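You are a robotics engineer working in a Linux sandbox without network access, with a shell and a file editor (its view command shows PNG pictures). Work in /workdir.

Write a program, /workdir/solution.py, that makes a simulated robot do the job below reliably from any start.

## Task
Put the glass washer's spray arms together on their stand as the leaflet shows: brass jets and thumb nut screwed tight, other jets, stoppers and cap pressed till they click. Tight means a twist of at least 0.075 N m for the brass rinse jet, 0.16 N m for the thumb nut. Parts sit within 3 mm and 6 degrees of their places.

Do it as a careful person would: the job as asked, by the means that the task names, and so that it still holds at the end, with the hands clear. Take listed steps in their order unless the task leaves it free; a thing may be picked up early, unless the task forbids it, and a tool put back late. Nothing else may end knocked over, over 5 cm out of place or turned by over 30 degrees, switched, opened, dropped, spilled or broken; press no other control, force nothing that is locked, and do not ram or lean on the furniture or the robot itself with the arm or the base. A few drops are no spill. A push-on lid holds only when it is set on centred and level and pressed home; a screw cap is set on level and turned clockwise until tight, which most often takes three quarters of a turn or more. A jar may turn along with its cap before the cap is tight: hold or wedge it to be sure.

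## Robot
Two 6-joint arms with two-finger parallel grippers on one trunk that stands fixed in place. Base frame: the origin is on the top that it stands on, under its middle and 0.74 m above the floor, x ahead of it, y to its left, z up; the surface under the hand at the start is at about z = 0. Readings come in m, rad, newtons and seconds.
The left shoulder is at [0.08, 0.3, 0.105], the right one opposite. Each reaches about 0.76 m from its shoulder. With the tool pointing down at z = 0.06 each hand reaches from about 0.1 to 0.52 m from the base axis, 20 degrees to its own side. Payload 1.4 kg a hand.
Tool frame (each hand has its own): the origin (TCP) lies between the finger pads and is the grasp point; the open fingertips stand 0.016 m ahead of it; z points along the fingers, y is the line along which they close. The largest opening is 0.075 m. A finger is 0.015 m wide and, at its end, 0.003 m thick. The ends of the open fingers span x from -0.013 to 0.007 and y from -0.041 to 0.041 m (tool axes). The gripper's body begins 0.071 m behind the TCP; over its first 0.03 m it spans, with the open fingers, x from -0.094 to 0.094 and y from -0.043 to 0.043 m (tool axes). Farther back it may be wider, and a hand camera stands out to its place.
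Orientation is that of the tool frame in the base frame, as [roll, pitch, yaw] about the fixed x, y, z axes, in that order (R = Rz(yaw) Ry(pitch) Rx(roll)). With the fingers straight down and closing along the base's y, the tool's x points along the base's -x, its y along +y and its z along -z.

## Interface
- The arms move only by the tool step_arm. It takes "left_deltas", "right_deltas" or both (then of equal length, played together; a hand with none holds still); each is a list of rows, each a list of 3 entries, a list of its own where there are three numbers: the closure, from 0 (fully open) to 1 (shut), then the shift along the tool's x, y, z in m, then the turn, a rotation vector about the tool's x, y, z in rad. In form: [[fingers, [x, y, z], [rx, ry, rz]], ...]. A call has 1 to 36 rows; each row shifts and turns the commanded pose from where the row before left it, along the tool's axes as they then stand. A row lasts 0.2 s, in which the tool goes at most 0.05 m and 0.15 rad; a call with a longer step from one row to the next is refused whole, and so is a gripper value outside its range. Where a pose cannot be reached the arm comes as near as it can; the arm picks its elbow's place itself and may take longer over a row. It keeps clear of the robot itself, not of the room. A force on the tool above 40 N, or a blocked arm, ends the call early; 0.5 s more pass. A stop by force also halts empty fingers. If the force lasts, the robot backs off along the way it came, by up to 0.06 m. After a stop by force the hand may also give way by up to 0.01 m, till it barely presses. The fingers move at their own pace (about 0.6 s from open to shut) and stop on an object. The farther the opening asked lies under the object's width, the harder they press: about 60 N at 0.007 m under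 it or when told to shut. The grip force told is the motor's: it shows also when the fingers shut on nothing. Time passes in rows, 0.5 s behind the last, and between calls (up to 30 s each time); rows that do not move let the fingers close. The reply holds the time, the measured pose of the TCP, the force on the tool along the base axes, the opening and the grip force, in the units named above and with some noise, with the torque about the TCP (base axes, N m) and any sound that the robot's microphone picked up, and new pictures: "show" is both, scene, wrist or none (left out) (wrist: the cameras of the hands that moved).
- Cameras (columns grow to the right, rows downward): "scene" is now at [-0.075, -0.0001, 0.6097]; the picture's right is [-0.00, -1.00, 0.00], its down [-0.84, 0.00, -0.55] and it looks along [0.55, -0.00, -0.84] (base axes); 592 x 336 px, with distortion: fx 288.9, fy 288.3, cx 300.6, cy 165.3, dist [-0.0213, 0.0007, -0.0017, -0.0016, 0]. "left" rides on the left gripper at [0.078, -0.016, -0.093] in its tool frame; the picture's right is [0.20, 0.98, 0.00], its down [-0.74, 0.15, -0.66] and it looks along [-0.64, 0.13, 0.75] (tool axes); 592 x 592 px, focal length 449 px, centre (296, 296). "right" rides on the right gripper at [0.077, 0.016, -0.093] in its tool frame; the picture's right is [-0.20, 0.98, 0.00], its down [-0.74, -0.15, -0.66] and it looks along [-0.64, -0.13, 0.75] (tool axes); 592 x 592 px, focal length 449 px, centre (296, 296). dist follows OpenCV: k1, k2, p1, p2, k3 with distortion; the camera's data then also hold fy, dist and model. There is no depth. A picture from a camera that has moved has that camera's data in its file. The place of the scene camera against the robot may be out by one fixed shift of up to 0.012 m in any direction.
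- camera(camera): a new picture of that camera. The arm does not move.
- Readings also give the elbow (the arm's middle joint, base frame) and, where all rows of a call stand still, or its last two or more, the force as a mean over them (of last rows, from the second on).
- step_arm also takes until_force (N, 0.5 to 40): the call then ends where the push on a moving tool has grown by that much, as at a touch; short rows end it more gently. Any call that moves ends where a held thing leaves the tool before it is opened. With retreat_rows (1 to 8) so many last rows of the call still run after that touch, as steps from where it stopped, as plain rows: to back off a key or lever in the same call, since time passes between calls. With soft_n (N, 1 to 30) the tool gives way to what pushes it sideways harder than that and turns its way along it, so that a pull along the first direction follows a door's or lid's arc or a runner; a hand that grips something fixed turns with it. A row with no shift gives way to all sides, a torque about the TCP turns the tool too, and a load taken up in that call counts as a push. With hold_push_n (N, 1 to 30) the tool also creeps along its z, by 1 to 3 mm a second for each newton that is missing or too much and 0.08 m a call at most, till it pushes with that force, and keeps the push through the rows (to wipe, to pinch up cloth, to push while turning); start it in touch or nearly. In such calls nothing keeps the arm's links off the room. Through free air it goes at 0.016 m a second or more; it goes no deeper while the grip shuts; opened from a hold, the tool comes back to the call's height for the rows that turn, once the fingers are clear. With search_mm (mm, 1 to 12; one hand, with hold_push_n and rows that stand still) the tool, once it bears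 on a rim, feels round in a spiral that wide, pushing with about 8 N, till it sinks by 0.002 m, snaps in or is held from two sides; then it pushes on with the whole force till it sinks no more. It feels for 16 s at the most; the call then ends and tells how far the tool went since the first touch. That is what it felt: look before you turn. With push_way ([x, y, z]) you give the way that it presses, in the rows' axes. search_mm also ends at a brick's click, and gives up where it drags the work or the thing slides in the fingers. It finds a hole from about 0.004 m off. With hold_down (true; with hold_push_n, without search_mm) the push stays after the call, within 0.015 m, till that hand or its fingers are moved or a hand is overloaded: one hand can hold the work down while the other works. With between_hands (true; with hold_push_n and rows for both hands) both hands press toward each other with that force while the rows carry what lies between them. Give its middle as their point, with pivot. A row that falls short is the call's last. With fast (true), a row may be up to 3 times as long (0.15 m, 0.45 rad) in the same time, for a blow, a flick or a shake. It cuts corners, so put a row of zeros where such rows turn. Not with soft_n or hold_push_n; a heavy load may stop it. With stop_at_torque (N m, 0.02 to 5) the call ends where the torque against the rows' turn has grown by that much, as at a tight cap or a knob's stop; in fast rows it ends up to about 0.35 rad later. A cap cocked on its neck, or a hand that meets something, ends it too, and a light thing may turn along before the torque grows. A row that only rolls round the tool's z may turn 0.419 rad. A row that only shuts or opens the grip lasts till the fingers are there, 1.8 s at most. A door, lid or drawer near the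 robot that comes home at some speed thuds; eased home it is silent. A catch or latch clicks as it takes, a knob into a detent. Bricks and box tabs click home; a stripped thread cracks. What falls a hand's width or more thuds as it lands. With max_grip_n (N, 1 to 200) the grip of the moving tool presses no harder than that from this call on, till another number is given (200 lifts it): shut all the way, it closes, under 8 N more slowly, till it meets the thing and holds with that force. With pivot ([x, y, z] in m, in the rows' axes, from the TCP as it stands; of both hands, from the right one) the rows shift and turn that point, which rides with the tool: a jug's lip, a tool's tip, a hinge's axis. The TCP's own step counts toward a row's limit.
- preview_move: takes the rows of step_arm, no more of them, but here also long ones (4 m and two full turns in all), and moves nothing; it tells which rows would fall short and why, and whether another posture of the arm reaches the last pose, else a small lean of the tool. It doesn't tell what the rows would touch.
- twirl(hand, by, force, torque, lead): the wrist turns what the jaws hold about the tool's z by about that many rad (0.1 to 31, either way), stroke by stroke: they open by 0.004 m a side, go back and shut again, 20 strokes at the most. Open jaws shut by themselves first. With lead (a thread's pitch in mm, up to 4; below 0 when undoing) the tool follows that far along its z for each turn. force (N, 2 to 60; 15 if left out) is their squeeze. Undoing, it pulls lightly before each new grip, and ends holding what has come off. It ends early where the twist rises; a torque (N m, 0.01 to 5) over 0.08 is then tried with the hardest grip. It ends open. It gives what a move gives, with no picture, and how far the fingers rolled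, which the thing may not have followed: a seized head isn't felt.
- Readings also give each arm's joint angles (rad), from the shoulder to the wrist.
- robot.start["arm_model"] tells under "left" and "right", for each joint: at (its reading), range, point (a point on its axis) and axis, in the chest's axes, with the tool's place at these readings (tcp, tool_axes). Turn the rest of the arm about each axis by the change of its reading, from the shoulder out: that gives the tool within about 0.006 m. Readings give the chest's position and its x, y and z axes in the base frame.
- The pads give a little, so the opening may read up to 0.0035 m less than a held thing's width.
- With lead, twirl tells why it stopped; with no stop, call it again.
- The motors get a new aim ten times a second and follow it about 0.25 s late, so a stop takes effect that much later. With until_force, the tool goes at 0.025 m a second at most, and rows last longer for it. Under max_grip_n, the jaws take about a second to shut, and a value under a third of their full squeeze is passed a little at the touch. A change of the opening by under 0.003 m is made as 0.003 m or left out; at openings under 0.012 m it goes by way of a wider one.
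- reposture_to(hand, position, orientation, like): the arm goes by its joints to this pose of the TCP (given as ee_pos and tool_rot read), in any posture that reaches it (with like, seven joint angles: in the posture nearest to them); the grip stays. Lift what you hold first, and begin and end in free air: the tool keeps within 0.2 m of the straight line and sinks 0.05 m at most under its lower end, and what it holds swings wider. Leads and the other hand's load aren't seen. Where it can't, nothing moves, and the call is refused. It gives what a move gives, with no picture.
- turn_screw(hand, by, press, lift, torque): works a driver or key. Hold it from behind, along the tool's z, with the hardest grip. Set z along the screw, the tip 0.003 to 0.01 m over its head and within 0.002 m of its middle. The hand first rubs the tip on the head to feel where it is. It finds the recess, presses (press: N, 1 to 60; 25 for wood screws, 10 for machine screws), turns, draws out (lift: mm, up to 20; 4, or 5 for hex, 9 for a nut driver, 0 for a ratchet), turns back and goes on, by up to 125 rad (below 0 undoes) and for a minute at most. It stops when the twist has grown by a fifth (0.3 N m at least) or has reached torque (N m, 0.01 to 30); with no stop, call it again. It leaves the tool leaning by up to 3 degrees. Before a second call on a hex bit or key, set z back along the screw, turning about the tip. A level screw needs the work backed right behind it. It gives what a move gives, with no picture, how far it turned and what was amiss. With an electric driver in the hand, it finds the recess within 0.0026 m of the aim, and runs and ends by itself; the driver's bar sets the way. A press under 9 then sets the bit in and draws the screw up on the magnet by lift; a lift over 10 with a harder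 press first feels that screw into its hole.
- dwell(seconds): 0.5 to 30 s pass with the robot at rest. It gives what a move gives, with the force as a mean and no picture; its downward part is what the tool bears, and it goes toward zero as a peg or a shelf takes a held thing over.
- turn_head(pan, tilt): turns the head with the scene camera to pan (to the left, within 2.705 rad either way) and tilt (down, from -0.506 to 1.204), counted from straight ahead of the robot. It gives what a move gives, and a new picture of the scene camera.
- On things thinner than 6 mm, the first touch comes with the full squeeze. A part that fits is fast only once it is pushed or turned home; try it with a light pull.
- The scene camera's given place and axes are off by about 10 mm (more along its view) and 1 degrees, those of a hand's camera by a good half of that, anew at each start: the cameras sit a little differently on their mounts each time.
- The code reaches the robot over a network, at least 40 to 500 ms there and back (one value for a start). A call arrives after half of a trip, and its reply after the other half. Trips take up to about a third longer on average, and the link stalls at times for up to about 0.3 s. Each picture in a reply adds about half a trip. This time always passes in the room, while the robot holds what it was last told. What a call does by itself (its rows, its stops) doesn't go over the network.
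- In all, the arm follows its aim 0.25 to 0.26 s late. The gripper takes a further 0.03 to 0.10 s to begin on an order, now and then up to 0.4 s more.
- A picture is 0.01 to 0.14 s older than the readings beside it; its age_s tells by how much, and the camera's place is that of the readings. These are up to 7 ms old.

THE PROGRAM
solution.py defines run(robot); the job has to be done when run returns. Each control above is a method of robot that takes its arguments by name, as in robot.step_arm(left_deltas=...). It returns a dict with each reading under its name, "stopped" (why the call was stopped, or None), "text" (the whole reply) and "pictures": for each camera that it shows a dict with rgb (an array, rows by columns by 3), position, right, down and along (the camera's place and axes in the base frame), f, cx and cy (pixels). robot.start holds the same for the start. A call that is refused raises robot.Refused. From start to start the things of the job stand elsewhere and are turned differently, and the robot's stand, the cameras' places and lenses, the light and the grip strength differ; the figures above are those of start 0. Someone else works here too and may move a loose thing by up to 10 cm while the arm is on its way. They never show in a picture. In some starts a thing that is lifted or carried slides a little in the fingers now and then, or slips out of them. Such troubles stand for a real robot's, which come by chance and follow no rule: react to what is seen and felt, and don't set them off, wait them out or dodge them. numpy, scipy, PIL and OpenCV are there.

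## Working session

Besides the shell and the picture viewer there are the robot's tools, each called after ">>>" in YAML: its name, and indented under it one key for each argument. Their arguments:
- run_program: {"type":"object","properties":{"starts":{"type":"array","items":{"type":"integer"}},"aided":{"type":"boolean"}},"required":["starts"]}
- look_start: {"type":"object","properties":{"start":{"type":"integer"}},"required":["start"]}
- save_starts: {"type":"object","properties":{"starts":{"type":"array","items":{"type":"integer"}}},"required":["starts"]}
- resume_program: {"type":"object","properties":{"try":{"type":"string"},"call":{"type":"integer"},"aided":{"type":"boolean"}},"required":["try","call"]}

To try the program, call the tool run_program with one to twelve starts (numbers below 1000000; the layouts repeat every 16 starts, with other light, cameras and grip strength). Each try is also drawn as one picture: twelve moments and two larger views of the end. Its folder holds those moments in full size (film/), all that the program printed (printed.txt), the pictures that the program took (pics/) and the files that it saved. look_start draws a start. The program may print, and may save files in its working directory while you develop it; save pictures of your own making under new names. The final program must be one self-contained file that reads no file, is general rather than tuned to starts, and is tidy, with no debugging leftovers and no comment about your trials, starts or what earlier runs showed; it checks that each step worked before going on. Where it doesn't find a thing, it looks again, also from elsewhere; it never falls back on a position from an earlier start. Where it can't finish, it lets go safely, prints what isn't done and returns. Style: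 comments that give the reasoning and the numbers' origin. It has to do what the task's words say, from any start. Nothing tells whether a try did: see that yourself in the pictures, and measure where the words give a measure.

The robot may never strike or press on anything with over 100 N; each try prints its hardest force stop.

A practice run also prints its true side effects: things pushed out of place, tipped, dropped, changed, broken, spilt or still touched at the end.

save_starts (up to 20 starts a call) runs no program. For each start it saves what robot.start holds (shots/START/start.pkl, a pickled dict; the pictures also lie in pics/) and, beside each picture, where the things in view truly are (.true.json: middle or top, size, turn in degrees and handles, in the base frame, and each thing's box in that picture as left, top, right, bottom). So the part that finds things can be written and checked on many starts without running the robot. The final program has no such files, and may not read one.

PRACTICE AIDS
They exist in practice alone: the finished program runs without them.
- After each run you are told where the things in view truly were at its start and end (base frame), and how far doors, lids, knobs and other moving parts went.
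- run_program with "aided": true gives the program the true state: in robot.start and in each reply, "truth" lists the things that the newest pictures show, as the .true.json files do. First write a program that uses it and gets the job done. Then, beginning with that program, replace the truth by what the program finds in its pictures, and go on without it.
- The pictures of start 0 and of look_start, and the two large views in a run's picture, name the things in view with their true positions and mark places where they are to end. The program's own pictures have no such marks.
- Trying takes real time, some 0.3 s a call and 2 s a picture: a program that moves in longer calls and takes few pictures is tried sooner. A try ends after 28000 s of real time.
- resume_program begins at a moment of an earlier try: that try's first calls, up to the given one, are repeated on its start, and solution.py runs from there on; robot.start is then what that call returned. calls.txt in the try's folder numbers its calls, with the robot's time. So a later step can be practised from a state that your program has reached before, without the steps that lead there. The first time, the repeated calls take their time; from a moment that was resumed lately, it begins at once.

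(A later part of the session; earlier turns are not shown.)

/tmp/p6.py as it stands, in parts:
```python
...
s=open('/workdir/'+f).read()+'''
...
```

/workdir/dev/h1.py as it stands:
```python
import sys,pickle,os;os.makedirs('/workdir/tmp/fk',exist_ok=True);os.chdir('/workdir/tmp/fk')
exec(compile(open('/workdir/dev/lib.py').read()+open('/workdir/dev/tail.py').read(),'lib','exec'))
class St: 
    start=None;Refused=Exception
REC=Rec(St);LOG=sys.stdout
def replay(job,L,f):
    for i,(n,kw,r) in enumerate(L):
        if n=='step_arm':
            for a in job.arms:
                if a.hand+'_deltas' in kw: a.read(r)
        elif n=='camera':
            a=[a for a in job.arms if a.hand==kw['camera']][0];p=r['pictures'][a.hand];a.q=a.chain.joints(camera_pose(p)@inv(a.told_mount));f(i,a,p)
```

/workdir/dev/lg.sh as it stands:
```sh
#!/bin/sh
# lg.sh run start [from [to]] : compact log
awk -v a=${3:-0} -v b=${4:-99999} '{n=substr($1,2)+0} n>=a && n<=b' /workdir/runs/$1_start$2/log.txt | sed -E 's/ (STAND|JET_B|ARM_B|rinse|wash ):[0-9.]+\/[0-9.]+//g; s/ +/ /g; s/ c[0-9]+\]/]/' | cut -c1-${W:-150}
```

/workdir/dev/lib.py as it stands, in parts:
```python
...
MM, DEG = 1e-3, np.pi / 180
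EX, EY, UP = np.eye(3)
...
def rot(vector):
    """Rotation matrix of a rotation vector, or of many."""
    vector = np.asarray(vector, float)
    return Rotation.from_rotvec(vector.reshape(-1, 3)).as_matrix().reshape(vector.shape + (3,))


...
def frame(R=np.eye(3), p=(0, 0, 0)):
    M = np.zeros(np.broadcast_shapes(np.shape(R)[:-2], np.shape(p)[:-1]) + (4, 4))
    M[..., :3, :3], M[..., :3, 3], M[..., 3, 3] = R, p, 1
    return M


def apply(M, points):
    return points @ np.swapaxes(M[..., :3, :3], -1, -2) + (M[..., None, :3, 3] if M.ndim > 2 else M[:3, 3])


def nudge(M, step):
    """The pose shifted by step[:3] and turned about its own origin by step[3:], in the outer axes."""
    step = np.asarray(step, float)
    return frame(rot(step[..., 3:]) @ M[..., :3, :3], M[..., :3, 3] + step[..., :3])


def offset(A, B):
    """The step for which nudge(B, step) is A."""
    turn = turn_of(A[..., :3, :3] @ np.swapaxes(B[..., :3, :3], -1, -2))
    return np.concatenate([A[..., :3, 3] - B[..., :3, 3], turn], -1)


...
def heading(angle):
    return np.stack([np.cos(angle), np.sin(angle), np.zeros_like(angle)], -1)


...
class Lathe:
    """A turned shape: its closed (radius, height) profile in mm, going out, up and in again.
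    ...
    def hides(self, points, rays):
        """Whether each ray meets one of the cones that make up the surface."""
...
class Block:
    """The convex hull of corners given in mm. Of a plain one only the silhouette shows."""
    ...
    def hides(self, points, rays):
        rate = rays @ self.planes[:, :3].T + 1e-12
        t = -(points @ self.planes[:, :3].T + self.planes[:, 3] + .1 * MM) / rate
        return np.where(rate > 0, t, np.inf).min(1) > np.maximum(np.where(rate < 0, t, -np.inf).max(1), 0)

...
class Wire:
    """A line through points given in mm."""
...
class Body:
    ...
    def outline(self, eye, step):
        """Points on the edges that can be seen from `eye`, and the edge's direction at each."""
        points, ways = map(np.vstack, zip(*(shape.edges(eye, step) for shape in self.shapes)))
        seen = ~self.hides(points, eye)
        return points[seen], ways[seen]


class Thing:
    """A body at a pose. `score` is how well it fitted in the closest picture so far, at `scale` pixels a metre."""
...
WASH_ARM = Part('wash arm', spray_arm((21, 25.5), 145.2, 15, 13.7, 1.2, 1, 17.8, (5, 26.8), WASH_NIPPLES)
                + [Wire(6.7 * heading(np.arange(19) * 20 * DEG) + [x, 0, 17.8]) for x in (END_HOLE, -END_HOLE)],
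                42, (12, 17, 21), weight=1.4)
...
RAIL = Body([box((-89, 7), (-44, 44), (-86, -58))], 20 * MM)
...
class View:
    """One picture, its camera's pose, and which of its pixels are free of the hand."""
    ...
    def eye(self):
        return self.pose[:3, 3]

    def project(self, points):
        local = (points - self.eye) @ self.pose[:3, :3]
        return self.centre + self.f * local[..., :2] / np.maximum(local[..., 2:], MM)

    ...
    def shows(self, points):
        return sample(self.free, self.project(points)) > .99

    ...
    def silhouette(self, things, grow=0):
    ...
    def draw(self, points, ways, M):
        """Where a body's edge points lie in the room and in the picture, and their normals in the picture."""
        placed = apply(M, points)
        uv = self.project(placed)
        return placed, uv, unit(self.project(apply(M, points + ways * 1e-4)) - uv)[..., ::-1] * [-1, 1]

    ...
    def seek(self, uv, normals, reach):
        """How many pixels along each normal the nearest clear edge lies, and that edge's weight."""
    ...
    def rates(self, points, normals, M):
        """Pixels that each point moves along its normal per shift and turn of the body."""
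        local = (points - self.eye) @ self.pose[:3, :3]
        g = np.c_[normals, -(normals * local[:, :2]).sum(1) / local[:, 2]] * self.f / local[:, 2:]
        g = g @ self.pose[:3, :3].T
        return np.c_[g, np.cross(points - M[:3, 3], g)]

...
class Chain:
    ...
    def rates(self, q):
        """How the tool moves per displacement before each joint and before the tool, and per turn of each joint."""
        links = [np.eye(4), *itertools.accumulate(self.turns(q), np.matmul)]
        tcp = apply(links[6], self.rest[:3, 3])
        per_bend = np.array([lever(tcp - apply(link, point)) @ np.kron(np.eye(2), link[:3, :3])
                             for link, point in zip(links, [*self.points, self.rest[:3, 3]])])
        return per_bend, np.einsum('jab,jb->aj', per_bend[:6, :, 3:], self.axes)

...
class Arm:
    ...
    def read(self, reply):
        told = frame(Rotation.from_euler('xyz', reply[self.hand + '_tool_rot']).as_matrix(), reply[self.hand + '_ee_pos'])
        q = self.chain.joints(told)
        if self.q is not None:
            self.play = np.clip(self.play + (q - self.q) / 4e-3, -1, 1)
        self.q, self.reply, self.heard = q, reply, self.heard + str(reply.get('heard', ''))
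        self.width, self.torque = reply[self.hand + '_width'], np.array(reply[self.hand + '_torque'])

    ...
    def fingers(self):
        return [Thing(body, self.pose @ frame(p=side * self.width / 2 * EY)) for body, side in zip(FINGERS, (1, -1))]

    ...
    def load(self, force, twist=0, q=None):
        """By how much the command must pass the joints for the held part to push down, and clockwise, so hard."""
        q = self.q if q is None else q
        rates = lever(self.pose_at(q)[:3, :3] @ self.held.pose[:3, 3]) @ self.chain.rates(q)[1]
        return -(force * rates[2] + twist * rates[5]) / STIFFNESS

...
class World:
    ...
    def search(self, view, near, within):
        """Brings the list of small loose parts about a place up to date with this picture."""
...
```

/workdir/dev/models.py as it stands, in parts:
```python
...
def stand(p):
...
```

View /workdir/runs/034_start102/film.png

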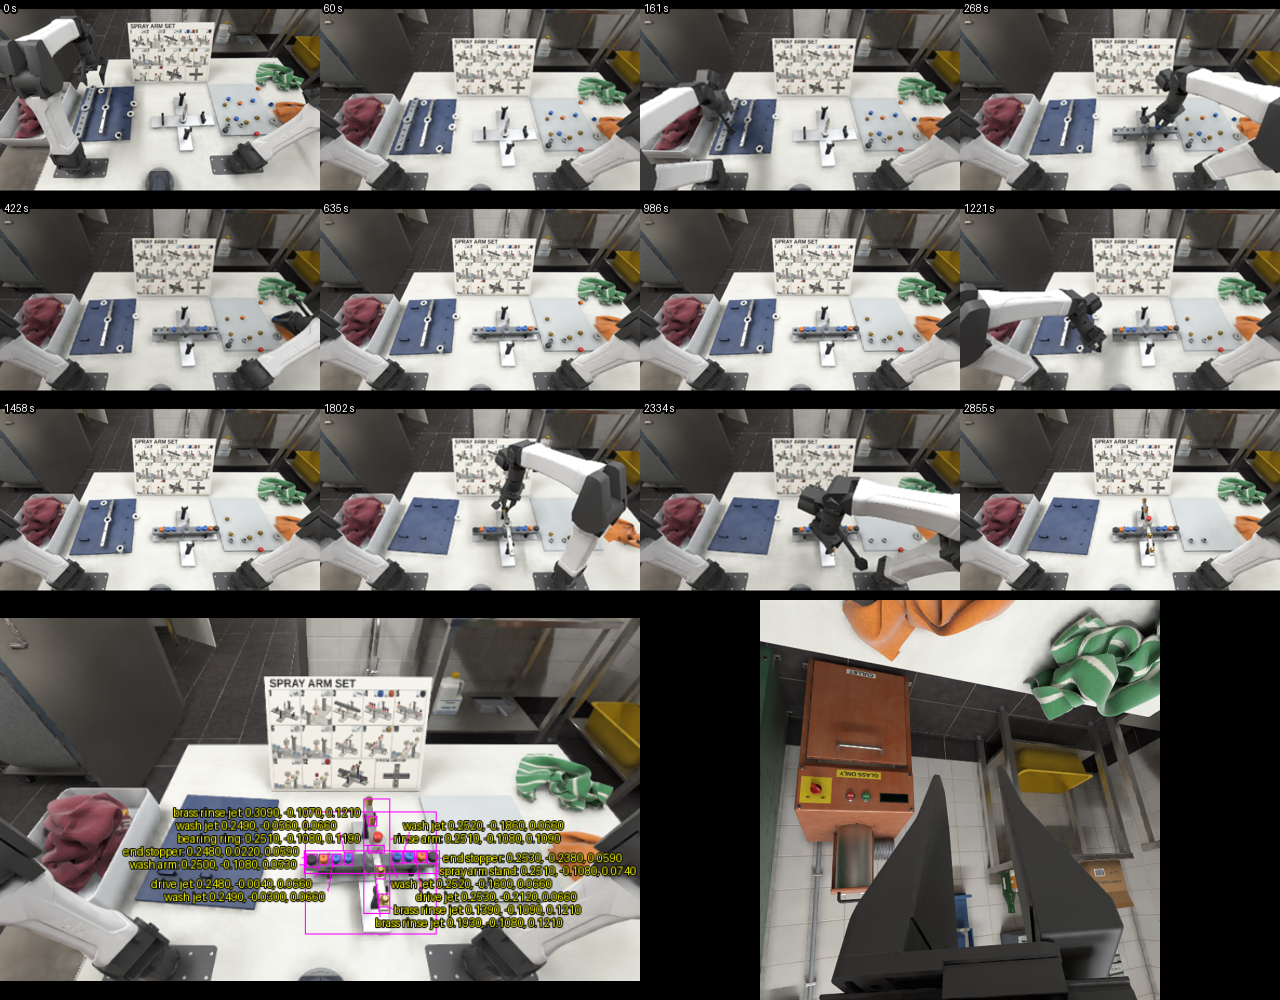

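```bash
cd /workdir && (W=130 dev/lg.sh 034 97 180 240; echo; W=130 dev/lg.sh 034 98 160 215; echo;  W=130 dev/lg.sh 034 101 258 290) | grep -v -E "heard|arrived|width" | sed -E 's/look (.) d=\[[^]]*\]/L\1/'
```

```text
[183 459s] Lr HELD 0.71 p[ 1.9 -0. 28.6] ax[ 0. -0. -1.]
[186 464s] Lr HELD 0.70 p[ 1.9 -0.1 28.5] ax[-0. -0. -1.]
[186 464s] miss [ 1.7 -0.18] 2.9
[188 466s] Lr HELD 0.70 p[ 2. -0.1 28.5] ax[-0. -0. -1.]
[188 466s] miss [-2.03 -0.52] 2.2
[191 470s] Lr HELD 0.71 p[ 2. -0.1 28.5] ax[-0. 0. -1.]
[191 470s] miss [-0.97 -0.08] 2.3
[192 474s] down [-0.1 0.6 1.3 0.5 -0.4 -0.1]
[193 476s] pressed 22 -0.4 
[194 478s] pressed 30 1.2 
[195 480s] pressed 36 -0.6 
[195 480s] SETBACK the stopper does not click
[197 484s] Lr HELD 0.72 p[ 2. -0. 28.5] ax[-0.01 0. -1. ]
[201 491s] Lr HELD 0.71 p[ 2. -0. 28.5] ax[-0.01 0. -1. ]
[201 491s] miss [-0.48 -0.32] 4.8
[202 494s] down [ 0.5 0.7 1.2 0.2 -0.2 -0.1]
[203 496s] pressed 22 1.5 
[204 498s] pressed 30 -0.7 
[205 501s] pressed 36 -0.7 
[205 501s] SETBACK the stopper does not click
[207 505s] Lr HELD 0.73 p[ 2.1 -0.1 28.5] ax[-0.02 -0. -1. ]
[210 510s] Lr HELD 0.70 p[ 2.1 -0.1 28.6] ax[-0.02 -0. -1. ]
[210 510s] miss [-0.33 0.05] 2.3
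[211 513s] down [-0.2 1.1 1.3 0.2 -0.2 -0. ]
[212 515s] pressed 22 1.4 
[213 517s] pressed 30 -0.6 
[214 519s] pressed 36 1.6 
[214 519s] SETBACK the stopper does not click
[217 528s] Lr HELD 0.76 p[ 2.1 -0.1 28.6] ax[-0.03 -0. -1. ]
[218 531s] down [-1. -2. -0.9 -0.7 0.4 0.1] cost 0.00 tilt 0
[221 535s] Lr
[221 535s] plan stopper(188,17,10 t0 s0.82) 0.0 left press
[224 553s] Ll
[226 558s] at grasp stopper(188,17,10 t0 s0.82) [-0.6 -1.7 1.1 -0.4 0.4 0.3]
[229 566s] Ll HELD 0.56 p[ 0.9 0. 31. ] ax[ 0.01 0.01 -1. ]
[234 574s] Ll HELD 0.58 p[ 1.2 0.1 30.8] ax[ 0.01 0.01 -1. ]
[234 574s] miss [-0.38 1.75] 2.3
[236 576s] Ll HELD 0.58 p[ 1.4 0.1 30.6] ax[ 0. 0.01 -1. ]
[236 576s] miss [-0.74 1.47] 2.5

[161 477s] Lr
[163 487s] at grasp stopper(161,-361,10 t0 s0.63) [-0.8 0.8 -0.2 1.4 1.1 0.2]
[167 499s] Lr HELD 0.60 p[ 0.3 -0.1 28. ] ax[ 0.03 -0.01 -1. ]
[173 511s] Lr HELD 0.60 p[ 0.6 -0.1 27.7] ax[ 0.02 -0.01 -1. ]
[173 511s] miss [-0.88 0.31] 2.6
[174 516s] down [-1.7 -0.4 8. 0.3 -0.8 -0.3]
[175 519s] turned on 36 [-3.4 -2.9 6.5 -0.7 -0.2 -0.9]
[175 519s] SETBACK the stopper does not go on
[177 524s] Lr HELD 0.60 p[ 0.7 -0.1 27.6] ax[ 0.02 -0.01 -1. ]
[181 532s] Lr HELD 0.60 p[ 0.8 -0.1 27.5] ax[ 0.02 -0.01 -1. ]
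[181 532s] miss [-0.63 0.02] 4.4
[182 537s] down [-2.1 -1.6 8.3 0.3 -0.7 -0.2]
[183 540s] turned on 48 [-2.7 -2.9 6.7 -0.8 -0.1 -0.7]
[183 540s] SETBACK the stopper does not go on
[185 544s] Lr HELD 0.60 p[ 0.9 -0.1 27.4] ax[ 0.02 -0.01 -1. ]
[190 554s] Lr HELD 0.59 p[ 0.9 -0.1 27.4] ax[ 0.02 -0.01 -1. ]
[190 554s] miss [-0.73 -0.11] 3.7
[191 559s] down [-1.5 -1.7 8.3 0.7 -0.5 -0.2]
[192 561s] turned on 12 [-1.7 -1.4 6.6 -0.4 -0.1 -0.7]
[192 561s] SETBACK the stopper does not go on
[194 566s] Lr HELD 0.61 p[ 0.8 -0.1 27.4] ax[ 0.02 -0.01 -1. ]
[195 569s] down [-0.6 -3. 0.7 -1.1 0.3 0.1] cost 0.00 tilt 1
[198 573s] Lr 
[198 573s] plan stopper(198,17,10 t0 s0.63) 0.0 left press
[202 597s] Ll
[203 603s] at grasp stopper(198,16,10 t0 s0.63) [ 0.7 -0.4 1.3 -0.2 -0.5 0.2]
[206 612s] Ll HELD 0.54 p[ 4.1 0.1 30.7] ax[ 0.01 0.01 -1. ]
[212 624s] Ll HELD 0.54 p[ 4.3 0.1 30.6] ax[ 0. 0.02 -1. ]
[212 624s] miss [0.24 1.72] 3.2

[259 717s] at grasp stopper(304,-276,18 t0 s0.76) [ 1.2 -0. -1.1 -0. 0.5 0.1]
[263 730s] Lr HELD 0.60 p[ 1.5 0. 28. ] ax[-0.01 -0. -1. ]
[265 733s] Lr HELD 0.65 p[ 1.6 0. 28. ] ax[-0.01 -0. -1. ]
[265 733s] miss [ 0.49 -1.69] 3.7
[269 739s] Lr HELD 0.64 p[ 1.6 0. 27.9] ax[-0.01 -0. -1. ]
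[269 739s] miss [ 0.12 -0.4 ] 3.5
[270 743s] down [ 1.9 0.6 8.6 0.5 -1.3 -0.2]
[271 746s] turned on 60 [-1.9 -0.4 3.9 -0.1 1.3 -0.6]
[272 748s] pressed 22 2.1 
[273 750s] pressed 30 0.7 
[274 752s] pressed 36 0.2 
[274 752s] SETBACK the stopper does not click
[276 759s] Lr HELD 0.66 p[ 1.5 0. 28. ] ax[-0.01 -0. -1. ]
[282 770s] Lr HELD 0.68 p[ 1.5 0. 28. ] ax[-0.01 -0. -1. ]
[282 770s] miss [2.14 0.06] 2.5
[285 774s] Lr HELD 0.67 p[ 1.5 0. 28. ] ax[-0.01 -0. -1. ]
[285 774s] miss [ 1.14 -0.16] 2.2
[287 778s] Lr HELD 0.68 p[ 1.5 0. 28.1] ax[-0.01 -0. -1. ]
[287 778s] miss [ 0.01 -0.18] 2.5
[288 782s] down [ 1.6 -0.1 7.9 0.2 -1.1 -0. ]
[289 786s] turned on 60 [-1. -0.2 0.9 0. 1.2 -0.7]
[290 788s] pressed 22 -0.0 
```

```bash
cd /workdir && (W=130 dev/lg.sh 034 102 364 512) | grep -v -E "heard|arrived|width" | sed -E 's/look (.) d=\[[^]]*\]/L\1/'
```

```text
[364 1129s] Ll
[365 1133s] at grasp stopper(159,94,10 t90 s0.67) [ 1. 0.1 1.4 0.1 -0.2 0.2]
[368 1142s] Ll HELD 0.77 p[-9.6 0. 23.4] ax[ 0.77 0.01 -0.64]
[373 1151s] Ll HELD 0.79 p[-9.4 0. 23.1] ax[ 0.77 0. -0.64]
[373 1151s] miss [ 0.48 -0.75] 2.9
[374 1154s] down [ 0. -0.8 7.7 -1. 0.8 0.4]
[375 1157s] turned on 18 [ 0.6 3. 3. 1.3 -0.2 -1.1]
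[376 1159s] pressed 22 2.3 
[377 1162s] pressed 30 1.9 
[378 1164s] STOPPED step_arm stopped in row 7 (left hand): the arm was blocked (hand on something outside); the commanded pose is 
[379 1165s] pressed 36 4.4 
[379 1165s] SETBACK the stopper does not click
[382 1170s] Ll HELD 0.80 p[-9.4 0. 23.1] ax[ 0.77 0. -0.64]
[385 1175s] Ll HELD 0.75 p[-9.4 0. 23.1] ax[ 0.77 0. -0.64]
[385 1175s] miss [-0.72 -0.51] 1.8
[386 1179s] down [-0.7 -0.1 7.9 -1.6 1. 0.2]
[387 1182s] turned on 36 [-1.8 2.9 3.4 1.8 0.5 -1. ]
[388 1184s] pressed 22 3.0 
[389 1187s] pressed 30 2.8 
[390 1189s] STOPPED step_arm stopped in row 7 (left hand): the arm was blocked (hand on something outside); the commanded pose is 
[391 1190s] pressed 36 4.5 
[391 1190s] SETBACK the stopper does not click
[393 1193s] Ll HELD 0.82 p[-9.4 0. 23.2] ax[ 0.77 0. -0.64]
[398 1201s] Ll HELD 0.82 p[-9.5 0. 23.1] ax[ 0.77 0. -0.64]
[398 1201s] miss [-0.12 -0.39] 2.3
[399 1205s] down [-0. -0.2 3.2 -0.3 0.5 0.5]
[400 1207s] pressed 22 2.6 
[401 1210s] pressed 30 1.8 
[402 1213s] pressed 36 2.2 
[402 1213s] SETBACK the stopper does not click
[405 1222s] Ll HELD 0.70 p[-9.5 0.1 23.4] ax[ 0.76 0. -0.65]
[406 1225s] down [ 2.1 2.3 -2.1 1.1 -0.2 0.7] cost 0.47 tilt 88
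[409 1229s] Ll
[409 1229s] plan stopper(168,100,10 t90 s0.64) 3.1 left rest
[411 1244s] Ll 
[416 1255s] at grasp stopper(167,99,10 t90 s0.69) [ 1. -1.4 1.9 -0.1 0.4 0.5]
[419 1263s] Ll HELD 0.62 p[17.4 0.2 19.7] ax[-0.85 -0.01 -0.52]
[420 1266s] down [-2.5 4.8 -2.3 1.6 0.8 -0.2] cost 2.20 tilt 10
[423 1270s] Ll
[423 1270s] plan stopper(234,105,10 t0 s0.72) 0.0 left press
[425 1281s] Ll
[426 1287s] at grasp stopper(234,105,10 t0 s0.72) [-1.7 -0.5 -1.1 -0.1 -0. 0. ]
[429 1293s] Ll HELD 0.61 p[ 1.1 0. 27.6] ax[-0. 0. -1.]
[432 1298s] Ll HELD 0.61 p[ 1.4 0. 27.4] ax[-0.01 -0. -1. ]
[432 1298s] miss [-0.28 -1.28] 2.3
[436 1304s] Ll HELD 0.63 p[ 1.5 0. 27.2] ax[-0.01 -0. -1. ]
[436 1304s] miss [-0.87 -0.84] 2.6
[439 1308s] Ll HELD 0.62 p[ 1.6 0.1 27.1] ax[-0.01 -0. -1. ]
[439 1308s] miss [-0.92 -0.46] 2.8
[440 1312s] down [ 1.5 0.2 9. -1.1 -0.7 0. ]
[441 1315s] turned on 60 [ 4.7 -2. 8.5 -0.4 -0.8 -0.5]
[441 1315s] SETBACK the stopper does not go on
[444 1326s] Ll HELD 0.66 p[ 1.5 0.1 27.2] ax[-0.01 -0. -1. ]
[448 1332s] Ll HELD 0.66 p[ 1.5 0.1 27.1] ax[-0.01 -0. -1. ]
[448 1332s] miss [0.57 0.38] 3.7
[449 1336s] down [ 0.7 -0.6 9.2 -1. -0.9 0.3]
[450 1340s] turned on 60 [ 2.9 3. 7.2 0.8 0.1 -0.3]
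[450 1340s] SETBACK the stopper does not go on
[452 1346s] Ll HELD 0.65 p[ 1.5 0.1 27.2] ax[-0.01 -0. -1. ]
[456 1353s] Ll HELD 0.65 p[ 1.5 0.1 27.2] ax[-0.01 -0. -1. ]
[456 1353s] miss [-0.95 -1.18] 2.8
[459 1357s] Ll HELD 0.64 p[ 1.6 0.1 27.2] ax[-0.01 -0. -1. ]
[459 1357s] miss [ 1.5 -1.04] 1.9
[462 1361s] Ll HELD 0.62 p[ 1.6 0.1 27.1] ax[-0.01 -0. -1. ]
[462 1361s] miss [-1.32 -0.61] 2.4
[463 1364s] down [ 1.2 -2.3 8.5 -1.5 -1. -0.2]
[464 1368s] turned on 60 [ 3.9 -3. 8.4 -0.7 -0.7 -0.6]
[464 1368s] SETBACK the stopper does not go on
[467 1378s] Ll HELD 0.68 p[ 1.4 0.1 27.2] ax[-0.01 -0. -1. ]
[468 1381s] down [-0.9 0.9 -0.2 0.3 0.1 -0.6] cost 0.00 tilt 0
[471 1385s] Ll 
[471 1385s] plan stopper(159,90,10 t0 s0.63) 0.0 right press
[474 1403s] Lr
[475 1408s] at grasp stopper(160,91,10 t0 s0.69) [ 1.4 0.3 -0. -0.1 -0. -0.3]
[478 1415s] Lr HELD 0.64 p[ 3.7 -0.1 28.6] ax[-0. -0. -1.]
[481 1420s] Lr HELD 0.66 p[ 4.1 -0.1 28.2] ax[-0.01 0. -1. ]
[481 1420s] miss [ 0.5 -1.47] 1.7
[485 1427s] Lr HELD 0.66 p[ 4.4 -0.1 28. ] ax[-0.01 0. -1. ]
[485 1427s] miss [-0.65 -1.04] 3.4
[490 1435s] Lr HELD 0.66 p[ 4.5 -0.1 27.8] ax[-0.02 0. -1. ]
[490 1435s] miss [-0.49 -0.66] 3.6
[491 1438s] down [ 0.1 1.5 2. 0.5 -0.2 0.4]
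[492 1440s] pressed 22 1.0 
[493 1442s] pressed 30 1.1 
[494 1444s] pressed 36 -0.4 
[494 1444s] SETBACK the stopper does not click
[496 1448s] Lr HELD 0.66 p[ 4.6 -0.1 27.8] ax[-0.03 0. -1. ]
[500 1470s] Lr HELD 0.69 p[ 4.6 -0.1 27.8] ax[-0.03 0. -1. ]
[505 1479s] Lr HELD 0.67 p[ 4.7 -0.1 27.7] ax[-0.03 0. -1. ]
[505 1479s] miss [ 0.7 -1.12] 3.1
[508 1483s] Lr HELD 0.67 p[ 4.7 -0.1 27.7] ax[-0.03 0. -1. ]
[508 1483s] miss [ 0.83 -0.87] 3.3
```

```bash
cd /workdir/runs && cat > ../dev/k35.py <<'E'
import sys,cv2,numpy as np
ims=[cv2.imread(f)[330:790,200:720] for f in sys.argv[1:]]
while len(ims)%3: ims.append(ims[0]*0)
cv2.imwrite('/workdir/tmp/a.png',np.vstack([np.hstack(ims[i:i+3]) for i in range(0,len(ims),3)]))
E
python3 ../dev/k35.py 034_start98/v167.jpg 034_start98/v173.jpg 034_start97/v191.jpg 034_start102/v429.jpg 034_start102/v439.jpg 034_start101/v269.jpg
```

```text
(no output)
```

View /workdir/tmp/a.png

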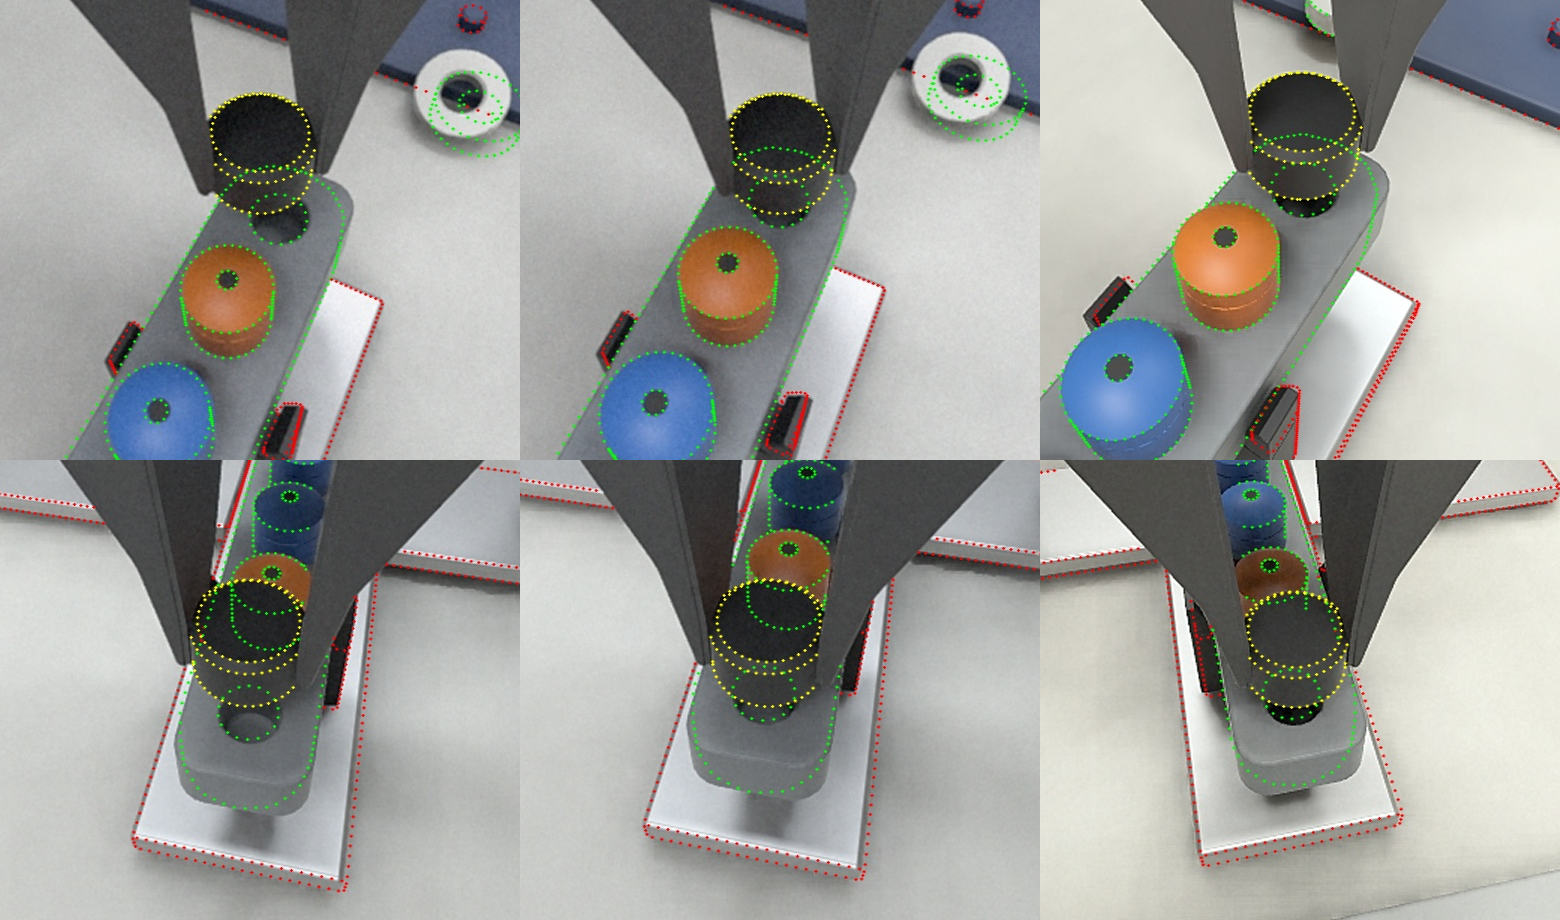

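```bash
cd /workdir && cat > dev/k36.py <<'E'
exec(open('/workdir/dev/h1.py').read())
import glob,re
for run in sorted(glob.glob('/workdir/runs/03[24]_start*'))+['/workdir/runs/027_start0']:
    S,L=pickle.load(open(run+'/log.pkl','rb'));kind=None;lines=open(run+'/log.txt').read().split('\n');seq=[];oth=[]
    for j,l in enumerate(lines):
        m=re.search(r'plan ([a-z ]+)\(',l)
        if m: kind=m.group(1)
        if 'HELD' in l: held=re.search(r' p\[([^\]]*)\]',l).group(1).split()
        if ' down [' in l: down=l.split('down ')[1]
        m=re.search(r'^\[(\d+) .*pressed (\d+) (\S+) ?(\S*)',l)
        if m and (m.group(4) or m.group(2)=='36'):
            n=int(m.group(1));k=[x for x in L[n-2:n] if x[0]=='step_arm'][-1];h='right' if 'right_deltas' in k[1] else 'left';r=k[2]
            R=Rotation.from_euler('xyz',r[h+'_tool_rot']).as_matrix()
            if kind=='stopper': print(run[-12:],n,h[0],(np.array(r[h+'_ee_pos'])*1000).round(),'x',R[:,0].round(1),held,m.group(2),m.group(4) or 'NO',down,np.array(r[h+'_joint angles'])[[1,3,4]])
            else: oth.append(kind[0]+m.group(2)+('' if m.group(4) else 'NO'))
    print('     ',' '.join(oth))
E
python3 dev/k36.py | sed -E "s/ +/ /g; s/'//g"
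```

```text
s/032_start3 229 r [ 325. -236. 78.] x [ 0.2 1. -0. ] [2.1, 0., 28.4] 36 NO [ 2.3 -0. 7.7 0.2 -1.4 0. ] [-0.06 2.07 1.1 ]
s/032_start3 250 r [ 325. -228. 75.] x [-0.9 -0.3 -0.1] [2.4, 0.1, 27.9] 36 snap [ 2. 0.4 7.3 0.4 -1.4 0. ] [0.14 1.86 1.08]
s/032_start3 302 r [320. 37. 79.] x [ 0.5 -0.9 -0.1] [0.7, 0., 27.3] 30 snap [ 0.7 0.7 1.6 0.2 -0.2 0.1] [0.63 1.17 1.26]
 b22 b22 b22 b22 o22 o22 r22
s/032_start4 322 r [ 365. -184. 74.] x [-0.6 0.8 -0.1] [2.5, -0., 28.5] 36 NO [ 0.2 -0.2 1.8 0.1 -0.6 -0.3] [0.26 1.73 1.14]
s/032_start4 331 r [ 366. -186. 72.] x [-0.1 1. -0. ] [2.7, -0., 28.3] 22 snap [-0.1 0.5 0.1 0. -0. 0. ] [0.19 1.81 1.14]
s/032_start4 348 r [359. 81. 82.] x [-0.6 -0.7 -0.4] [9.5, -0.1, 27.3] 22 snap [-0.5 0.5 1.9 0.2 -0.2 -0.2] [0.68 1.07 1.01]
 b22 b22 b22 o22 o22 r22
s/032_start6 565 r [ 251. -251. 72.] x [0.1 0.7 0.7] [-8.9, -0.1, 22.4] 36 snap [-0.4 1.5 2. -0.1 0. -0.5] [0.13 2.34 1.19]
 b22 b22 b22 b22 o22 o22
s/032_start8 170 r [334. 15. 78.] x [ 0.6 -0.8 -0. ] [1.6, -0., 28.] 22 snap [-0.4 -0.4 2.9 0.3 -0.2 -0. ] [0.58 1.25 1.27]
s/032_start8 220 r [ 342. -254. 76.] x [-0.6 0.8 -0. ] [2.9, -0.1, 27.8] 30 snap [ 0.8 -1.2 1.4 -0. -0.5 -0.2] [0.12 1.9 1.07]
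 b22 b22 b22 b22 o22 o22 r22
034_start101 250 r [320. 37. 79.] x [ 0.7 -0.7 -0. ] [3.1, -0., 28.1] 36 snap [-0.2 2.3 1.5 0.6 -0.3 0.1] [0.59 1.25 1.26]
034_start101 274 r [ 326. -234. 75.] x [-0.8 -0.5 -0. ] [1.6, 0., 27.9] 36 NO [ 1.9 0.6 8.6 0.5 -1.3 -0.2] [0.18 1.83 1.13]
034_start101 291 r [ 321. -233. 75.] x [ 0.2 1. -0. ] [1.5, 0., 28.1] 30 snap [ 1.6 -0.1 7.9 0.2 -1.1 -0. ] [-0.06 2.09 1.1 ]
 b22 b22 b22 b22 o22 o22 r22
034_start102 326 r [ 252. -238. 74.] x [ 0.2 1. -0. ] [0.6, -0., 28.4] 30 snap [ 1.5 0.4 7.8 0.2 -1.4 -0. ] [-0.32 2.29 1.18]
034_start102 379 l [254. 27. 73.] x [-0.6 -0.3 0.8] [-9.4, 0., 23.1] 36 NO [ 0. -0.8 7.7 -1. 0.8 0.4] [0.62 1.64 1.33]
034_start102 391 l [252. 26. 75.] x [-0.6 -0.3 0.8] [-9.4, 0., 23.1] 36 NO [-0.7 -0.1 7.9 -1.6 1. 0.2] [0.65 1.59 1.4 ]
034_start102 402 l [251. 26. 75.] x [-0.5 -0.3 0.8] [-9.5, 0., 23.1] 36 NO [-0. -0.2 3.2 -0.3 0.5 0.5] [0.58 1.73 1.25]
034_start102 494 r [248. 29. 76.] x [-0.3 -1. -0. ] [4.5, -0.1, 27.8] 36 NO [ 0.1 1.5 2. 0.5 -0.2 0.4] [0.55 1.3 1.24]
034_start102 517 r [246. 28. 77.] x [ 0.3 -1. -0.1] [4.8, -0.1, 27.6] 36 snap [ 0.5 1.6 1.9 0.9 -0.1 0.1] [0.49 1.39 1.2 ]
 b22 b22 b22 b22 o22 o22 r22
/034_start97 173 r [ 322. -234. 75.] x [-0. 1. -0.] [1.4, -0., 28.5] 30 snap [ 0.7 -0.5 0.8 -0.2 -0.5 -0.1] [-0.03 2.05 1.1 ]
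/034_start97 195 r [323. 37. 82.] x [ 0.7 -0.7 0. ] [2., -0.1, 28.5] 36 NO [-0.1 0.6 1.3 0.5 -0.4 -0.1] [0.61 1.2 1.29]
/034_start97 205 r [324. 36. 81.] x [ 0.3 -1. -0. ] [2., -0., 28.5] 36 NO [ 0.5 0.7 1.2 0.2 -0.2 -0.1] [0.7 1.04 1.35]
/034_start97 214 r [323. 36. 84.] x [ 0.7 -0.7 -0. ] [2.1, -0.1, 28.6] 36 NO [-0.2 1.1 1.3 0.2 -0.2 -0. ] [0.59 1.22 1.28]
/034_start97 244 l [315. 6. 82.] x [ 0.1 1. -0.1] [1.6, 0.1, 30.4] 30 snap [ 0.9 -1.3 0.3 -0.5 -0.3 0.4] [0.46 1.41 1.13]
 b22 b22 b22 b22 o22 o22 r22
/034_start98 225 l [323. 12. 80.] x [ 0. 1. -0.1] [4.5, 0.1, 30.5] 30 snap [ 1.1 -1.6 1.4 -0.4 -0.3 -0.3] [0.51 1.35 1.19]
/034_start98 241 r [ 327. -234. 74.] x [0. 1. 0.] [1.3, -0.1, 27.8] 30 snap [-0.1 0.4 0.7 -0.1 -0.1 0.2] [-0.01 2.05 1.09]
 b22 b22 b22 b22 o22 o22 r22
s/027_start0 163 r [ 327. -236. 79.] x [-0.4 0.9 -0. ] [2.9, -0.1, 30.2] 22 snap [ 0.7 -0.6 1.1 0.1 -0.3 -0.2] [0. 2.01 1.06]
s/027_start0 180 r [314. 39. 79.] x [ 0.5 -0.9 -0. ] [2.1, -0.1, 29.6] 36 snap [ 0.2 1. 1.1 0.3 -0.1 0.1] [0.61 1.2 1.25]
 b22 b22 b22 b22 o22 o22 r22
```

```bash
cd /workdir && cat > dev/k37.py <<'E'
exec(open('/workdir/dev/h1.py').read())
import glob
class B(Body):
    def __init__(s,shapes):
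        s.shapes, s.corners = shapes, np.vstack([shape.corners for shape in shapes]);s.middles = np.array([shape.corners.mean(0) for shape in shapes])
        s.radii = np.array([norm(shape.corners - m, axis=1).max() for shape, m in zip(shapes, s.middles)]);s.middle=np.zeros(3)
V=[]
for run in sorted(glob.glob('/workdir/runs/034_start*'))+['/workdir/runs/032_start3','/workdir/runs/032_start8']:
  S,L=pickle.load(open(run+'/log.pkl','rb'))
  for f in sorted(glob.glob(run+'/ck_*_orange_jet.pkl'),key=lambda f:int(f.split('ck_')[1].split('_')[0])):
    n=int(f.split('ck_')[1].split('_')[0]);job=load(f);a=job.busy;w=job.world;v=View(L[n-1][2]['pictures'][a.hand]);v.pose=a.camera
    v.free[v.silhouette(a.fingers()+[Thing(RAIL,a.pose)],4)]=0;wa=[t for t in w.built if t.kind is WASH_ARM][0];j=w.built[-1];M=wa.pose
    if (inv(M)@j.pose)[0,3]<0: M=M@frame(rot(np.pi*UP))
    print(run[-10:],n,((inv(M)@j.pose)[:3,3]*1000).round(1),((inv(w.stand.pose)@M)[:3,3]*1000).round(1))
    V.append((v,[w.stand],M))
def make(p):
    plan=[(40,p['w'])]+[(p['L']-p['ro']*(1-np.sin(a)),p['w']-p['ro']*(1-np.cos(a))) for a in np.arange(4)*30*DEG]
    b=p['bev'];levels=(b,p['lo']),(0,p['lo']+b),(0,p['top']-b),(b,p['top'])
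    sh=[Block([((x-i),s*(y-i),l) for x,y in plan for s in (1,-1) for i,l in levels],plain=True),Wire(p['hr']*heading(np.arange(19)*20*DEG)+[p['hx'],0,p['top']])]
    sh+=[Lathe([(0,0),(p['jr'],0),(p['jr'],p['js']),(1.9,16.8),(0,16.8)],(x,0,18.2)) for x in (52,78,104)]
    return B(sh)
P=dict(w=15,L=145.2,ro=7,bev=1.2,lo=1,top=17.8,hr=6.7,hx=130,jr=9,js=13.6);names=list(P);P0=dict(P)
def even(v,body,M,F,px):
    pts,ways=body.outline(apply(inv(M),v.eye),.35*MM);pl=apply(M,pts);ok=v.shows(pl)&(pts[:,0]>.042)
    for o in F: ok[ok]=~o.hides(pl[ok],v.eye)
    pl,uv,n=v.draw(pts[ok],ways[ok],M)
    if px: k=np.unique((uv/px).round(),axis=0,return_index=True)[1];return pl[k],uv[k],n[k]
    return pl,uv,n
poses=[x[2] for x in V]
for it,reach in enumerate((6,5,4,3,3,2)):
    body=make(P);bodies=[make({**P,n:P[n]+.15}) for n in names];A=[];b=[]
    for k,((v,F,M0),M) in enumerate(zip(V,poses)):
        pl,uv,n=even(v,body,M,F,4);miss,w=v.seek(uv,n,reach);w=np.sqrt(w/(1+(miss/(reach/2))**2)**2)
        J=np.zeros((len(uv),len(names)+6*len(V)));J[:,len(names)+6*k:][:,:6]=v.rates(pl,n,M)
        for j,bd in enumerate(bodies):
            _,u2,n2=even(v,bd,M,F,0);dd,i=cKDTree(u2).query(uv,4);i=i[np.arange(len(uv)),np.abs((n2[i]*n[:,None]).sum(2)).argmax(1)];J[:,j]=np.clip(((u2[i]-uv)*n).sum(1),-2,2)/.15
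        A.append(J*w[:,None]);b.append(miss*w);r=np.zeros((6,J.shape[1]));g=np.array([700]*3+[150]*3);r[:,len(names)+6*k:][:,:6]=np.diag(g);A.append(r);b.append(g*offset(M0,M))
    r=np.eye(len(names),J.shape[1])*1;A.append(r);b.append(np.array([P0[n]-P[n] for n in names]))
    x=np.linalg.lstsq(np.vstack(A),np.concatenate(b),rcond=None)[0]
    for j,n in enumerate(names): P[n]=float(P[n]+x[j])
    poses=[nudge(M,x[len(names)+6*k:][:6]) for k,M in enumerate(poses)]
    print({n:round(P[n],2) for n in names},flush=True)
body=make(P);ims=[]
for (v,F,M0),M in zip(V,poses):
    pl,uv,n=even(v,body,M,F,5);im=cv2.resize(v.rgb[:,:,::-1],None,fx=2,fy=2,interpolation=cv2.INTER_CUBIC)
    for p in uv: cv2.circle(im,tuple((((p+.5)*2-.5)*8).astype(int)),7,(0,255,255),-1,cv2.LINE_AA,3)
    c=np.clip(v.project(apply(M,np.array([.122,0,.015])))*2,200,984).astype(int);ims.append(im[c[1]-200:c[1]+200,c[0]-200:c[0]+200][::-1,::-1]);print((apply(inv(M0)@M,np.array([.13,0,.018]))*1000).round(1),end=' ')
cv2.imwrite('/workdir/tmp/a.png',np.vstack([np.hstack(ims[i:i+4]) for i in (0,4,8)]))
E
python3 dev/k37.py
```

```text
4_start101 203 [104.   -0.   17.9] [-0.2  0.7 38.8]
4_start101 225 [104.3   0.1  17.6] [-0.3  0.6 38.7]
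4_start102 218 [104.1   0.   18.3] [-0.5  0.2 38.2]
4_start102 313 [104.1   0.1  18.7] [-0.4  0.2 38.1]
34_start97 140 [104.1   0.   18.3] [-0.1  0.2 38.6]
34_start97 157 [103.9   0.   17.8] [-0.1  0.2 38.6]
34_start98 145 [104.1   0.   18.2] [ 0.4  0.8 38.5]
34_start98 159 [104.    0.1  18.3] [ 0.4  0.8 38.6]
032_start3 198 [104.6   0.1  17.8] [ 0.4 -0.3 38.6]
032_start3 216 [104.5   0.1  17.6] [ 0.4 -0.3 38.7]
032_start8 137 [104.7   0.   17.7] [ 0.1  0.5 38.6]
032_start8 154 [104.7   0.2  18.1] [-0.   0.4 38.5]
{'w': 15.02, 'L': 145.0, 'ro': 7.26, 'bev': 0.58, 'lo': 1.88, 'top': 17.38, 'hr': 6.83, 'hx': 130.05, 'jr': 8.98, 'js': 13.6}
{'w': 15.01, 'L': 145.03, 'ro': 7.17, 'bev': 0.47, 'lo': 1.97, 'top': 17.3, 'hr': 6.87, 'hx': 130.1, 'jr': 8.98, 'js': 13.61}
{'w': 15.01, 'L': 145.04, 'ro': 7.05, 'bev': 0.45, 'lo': 1.97, 'top': 17.3, 'hr': 6.86, 'hx': 130.09, 'jr': 8.98, 'js': 13.61}
{'w': 15.0, 'L': 145.05, 'ro': 6.97, 'bev': 0.43, 'lo': 1.94, 'top': 17.3, 'hr': 6.86, 'hx': 130.08, 'jr': 8.98, 'js': 13.6}
{'w': 14.99, 'L': 145.04, 'ro': 6.95, 'bev': 0.41, 'lo': 1.91, 'top': 17.3, 'hr': 6.86, 'hx': 130.08, 'jr': 8.98, 'js': 13.6}
{'w': 14.98, 'L': 145.05, 'ro': 6.93, 'bev': 0.4, 'lo': 1.88, 'top': 17.3, 'hr': 6.86, 'hx': 130.08, 'jr': 8.98, 'js': 13.6}
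[129.8  -0.1  18.1] [131.2   0.1  18.5] [130.3  -0.1  17.7] [129.6   0.3  19.7] [130.3  -0.   18.1] [129.4   0.4  18.5] [130.1   0.4  18.2] [129.8   0.2  18.5] [130.2   0.1  18.2] [130.    0.1  18.2] [130.1  -0.1  18.6] [130.8   0.6  18. ] 
```

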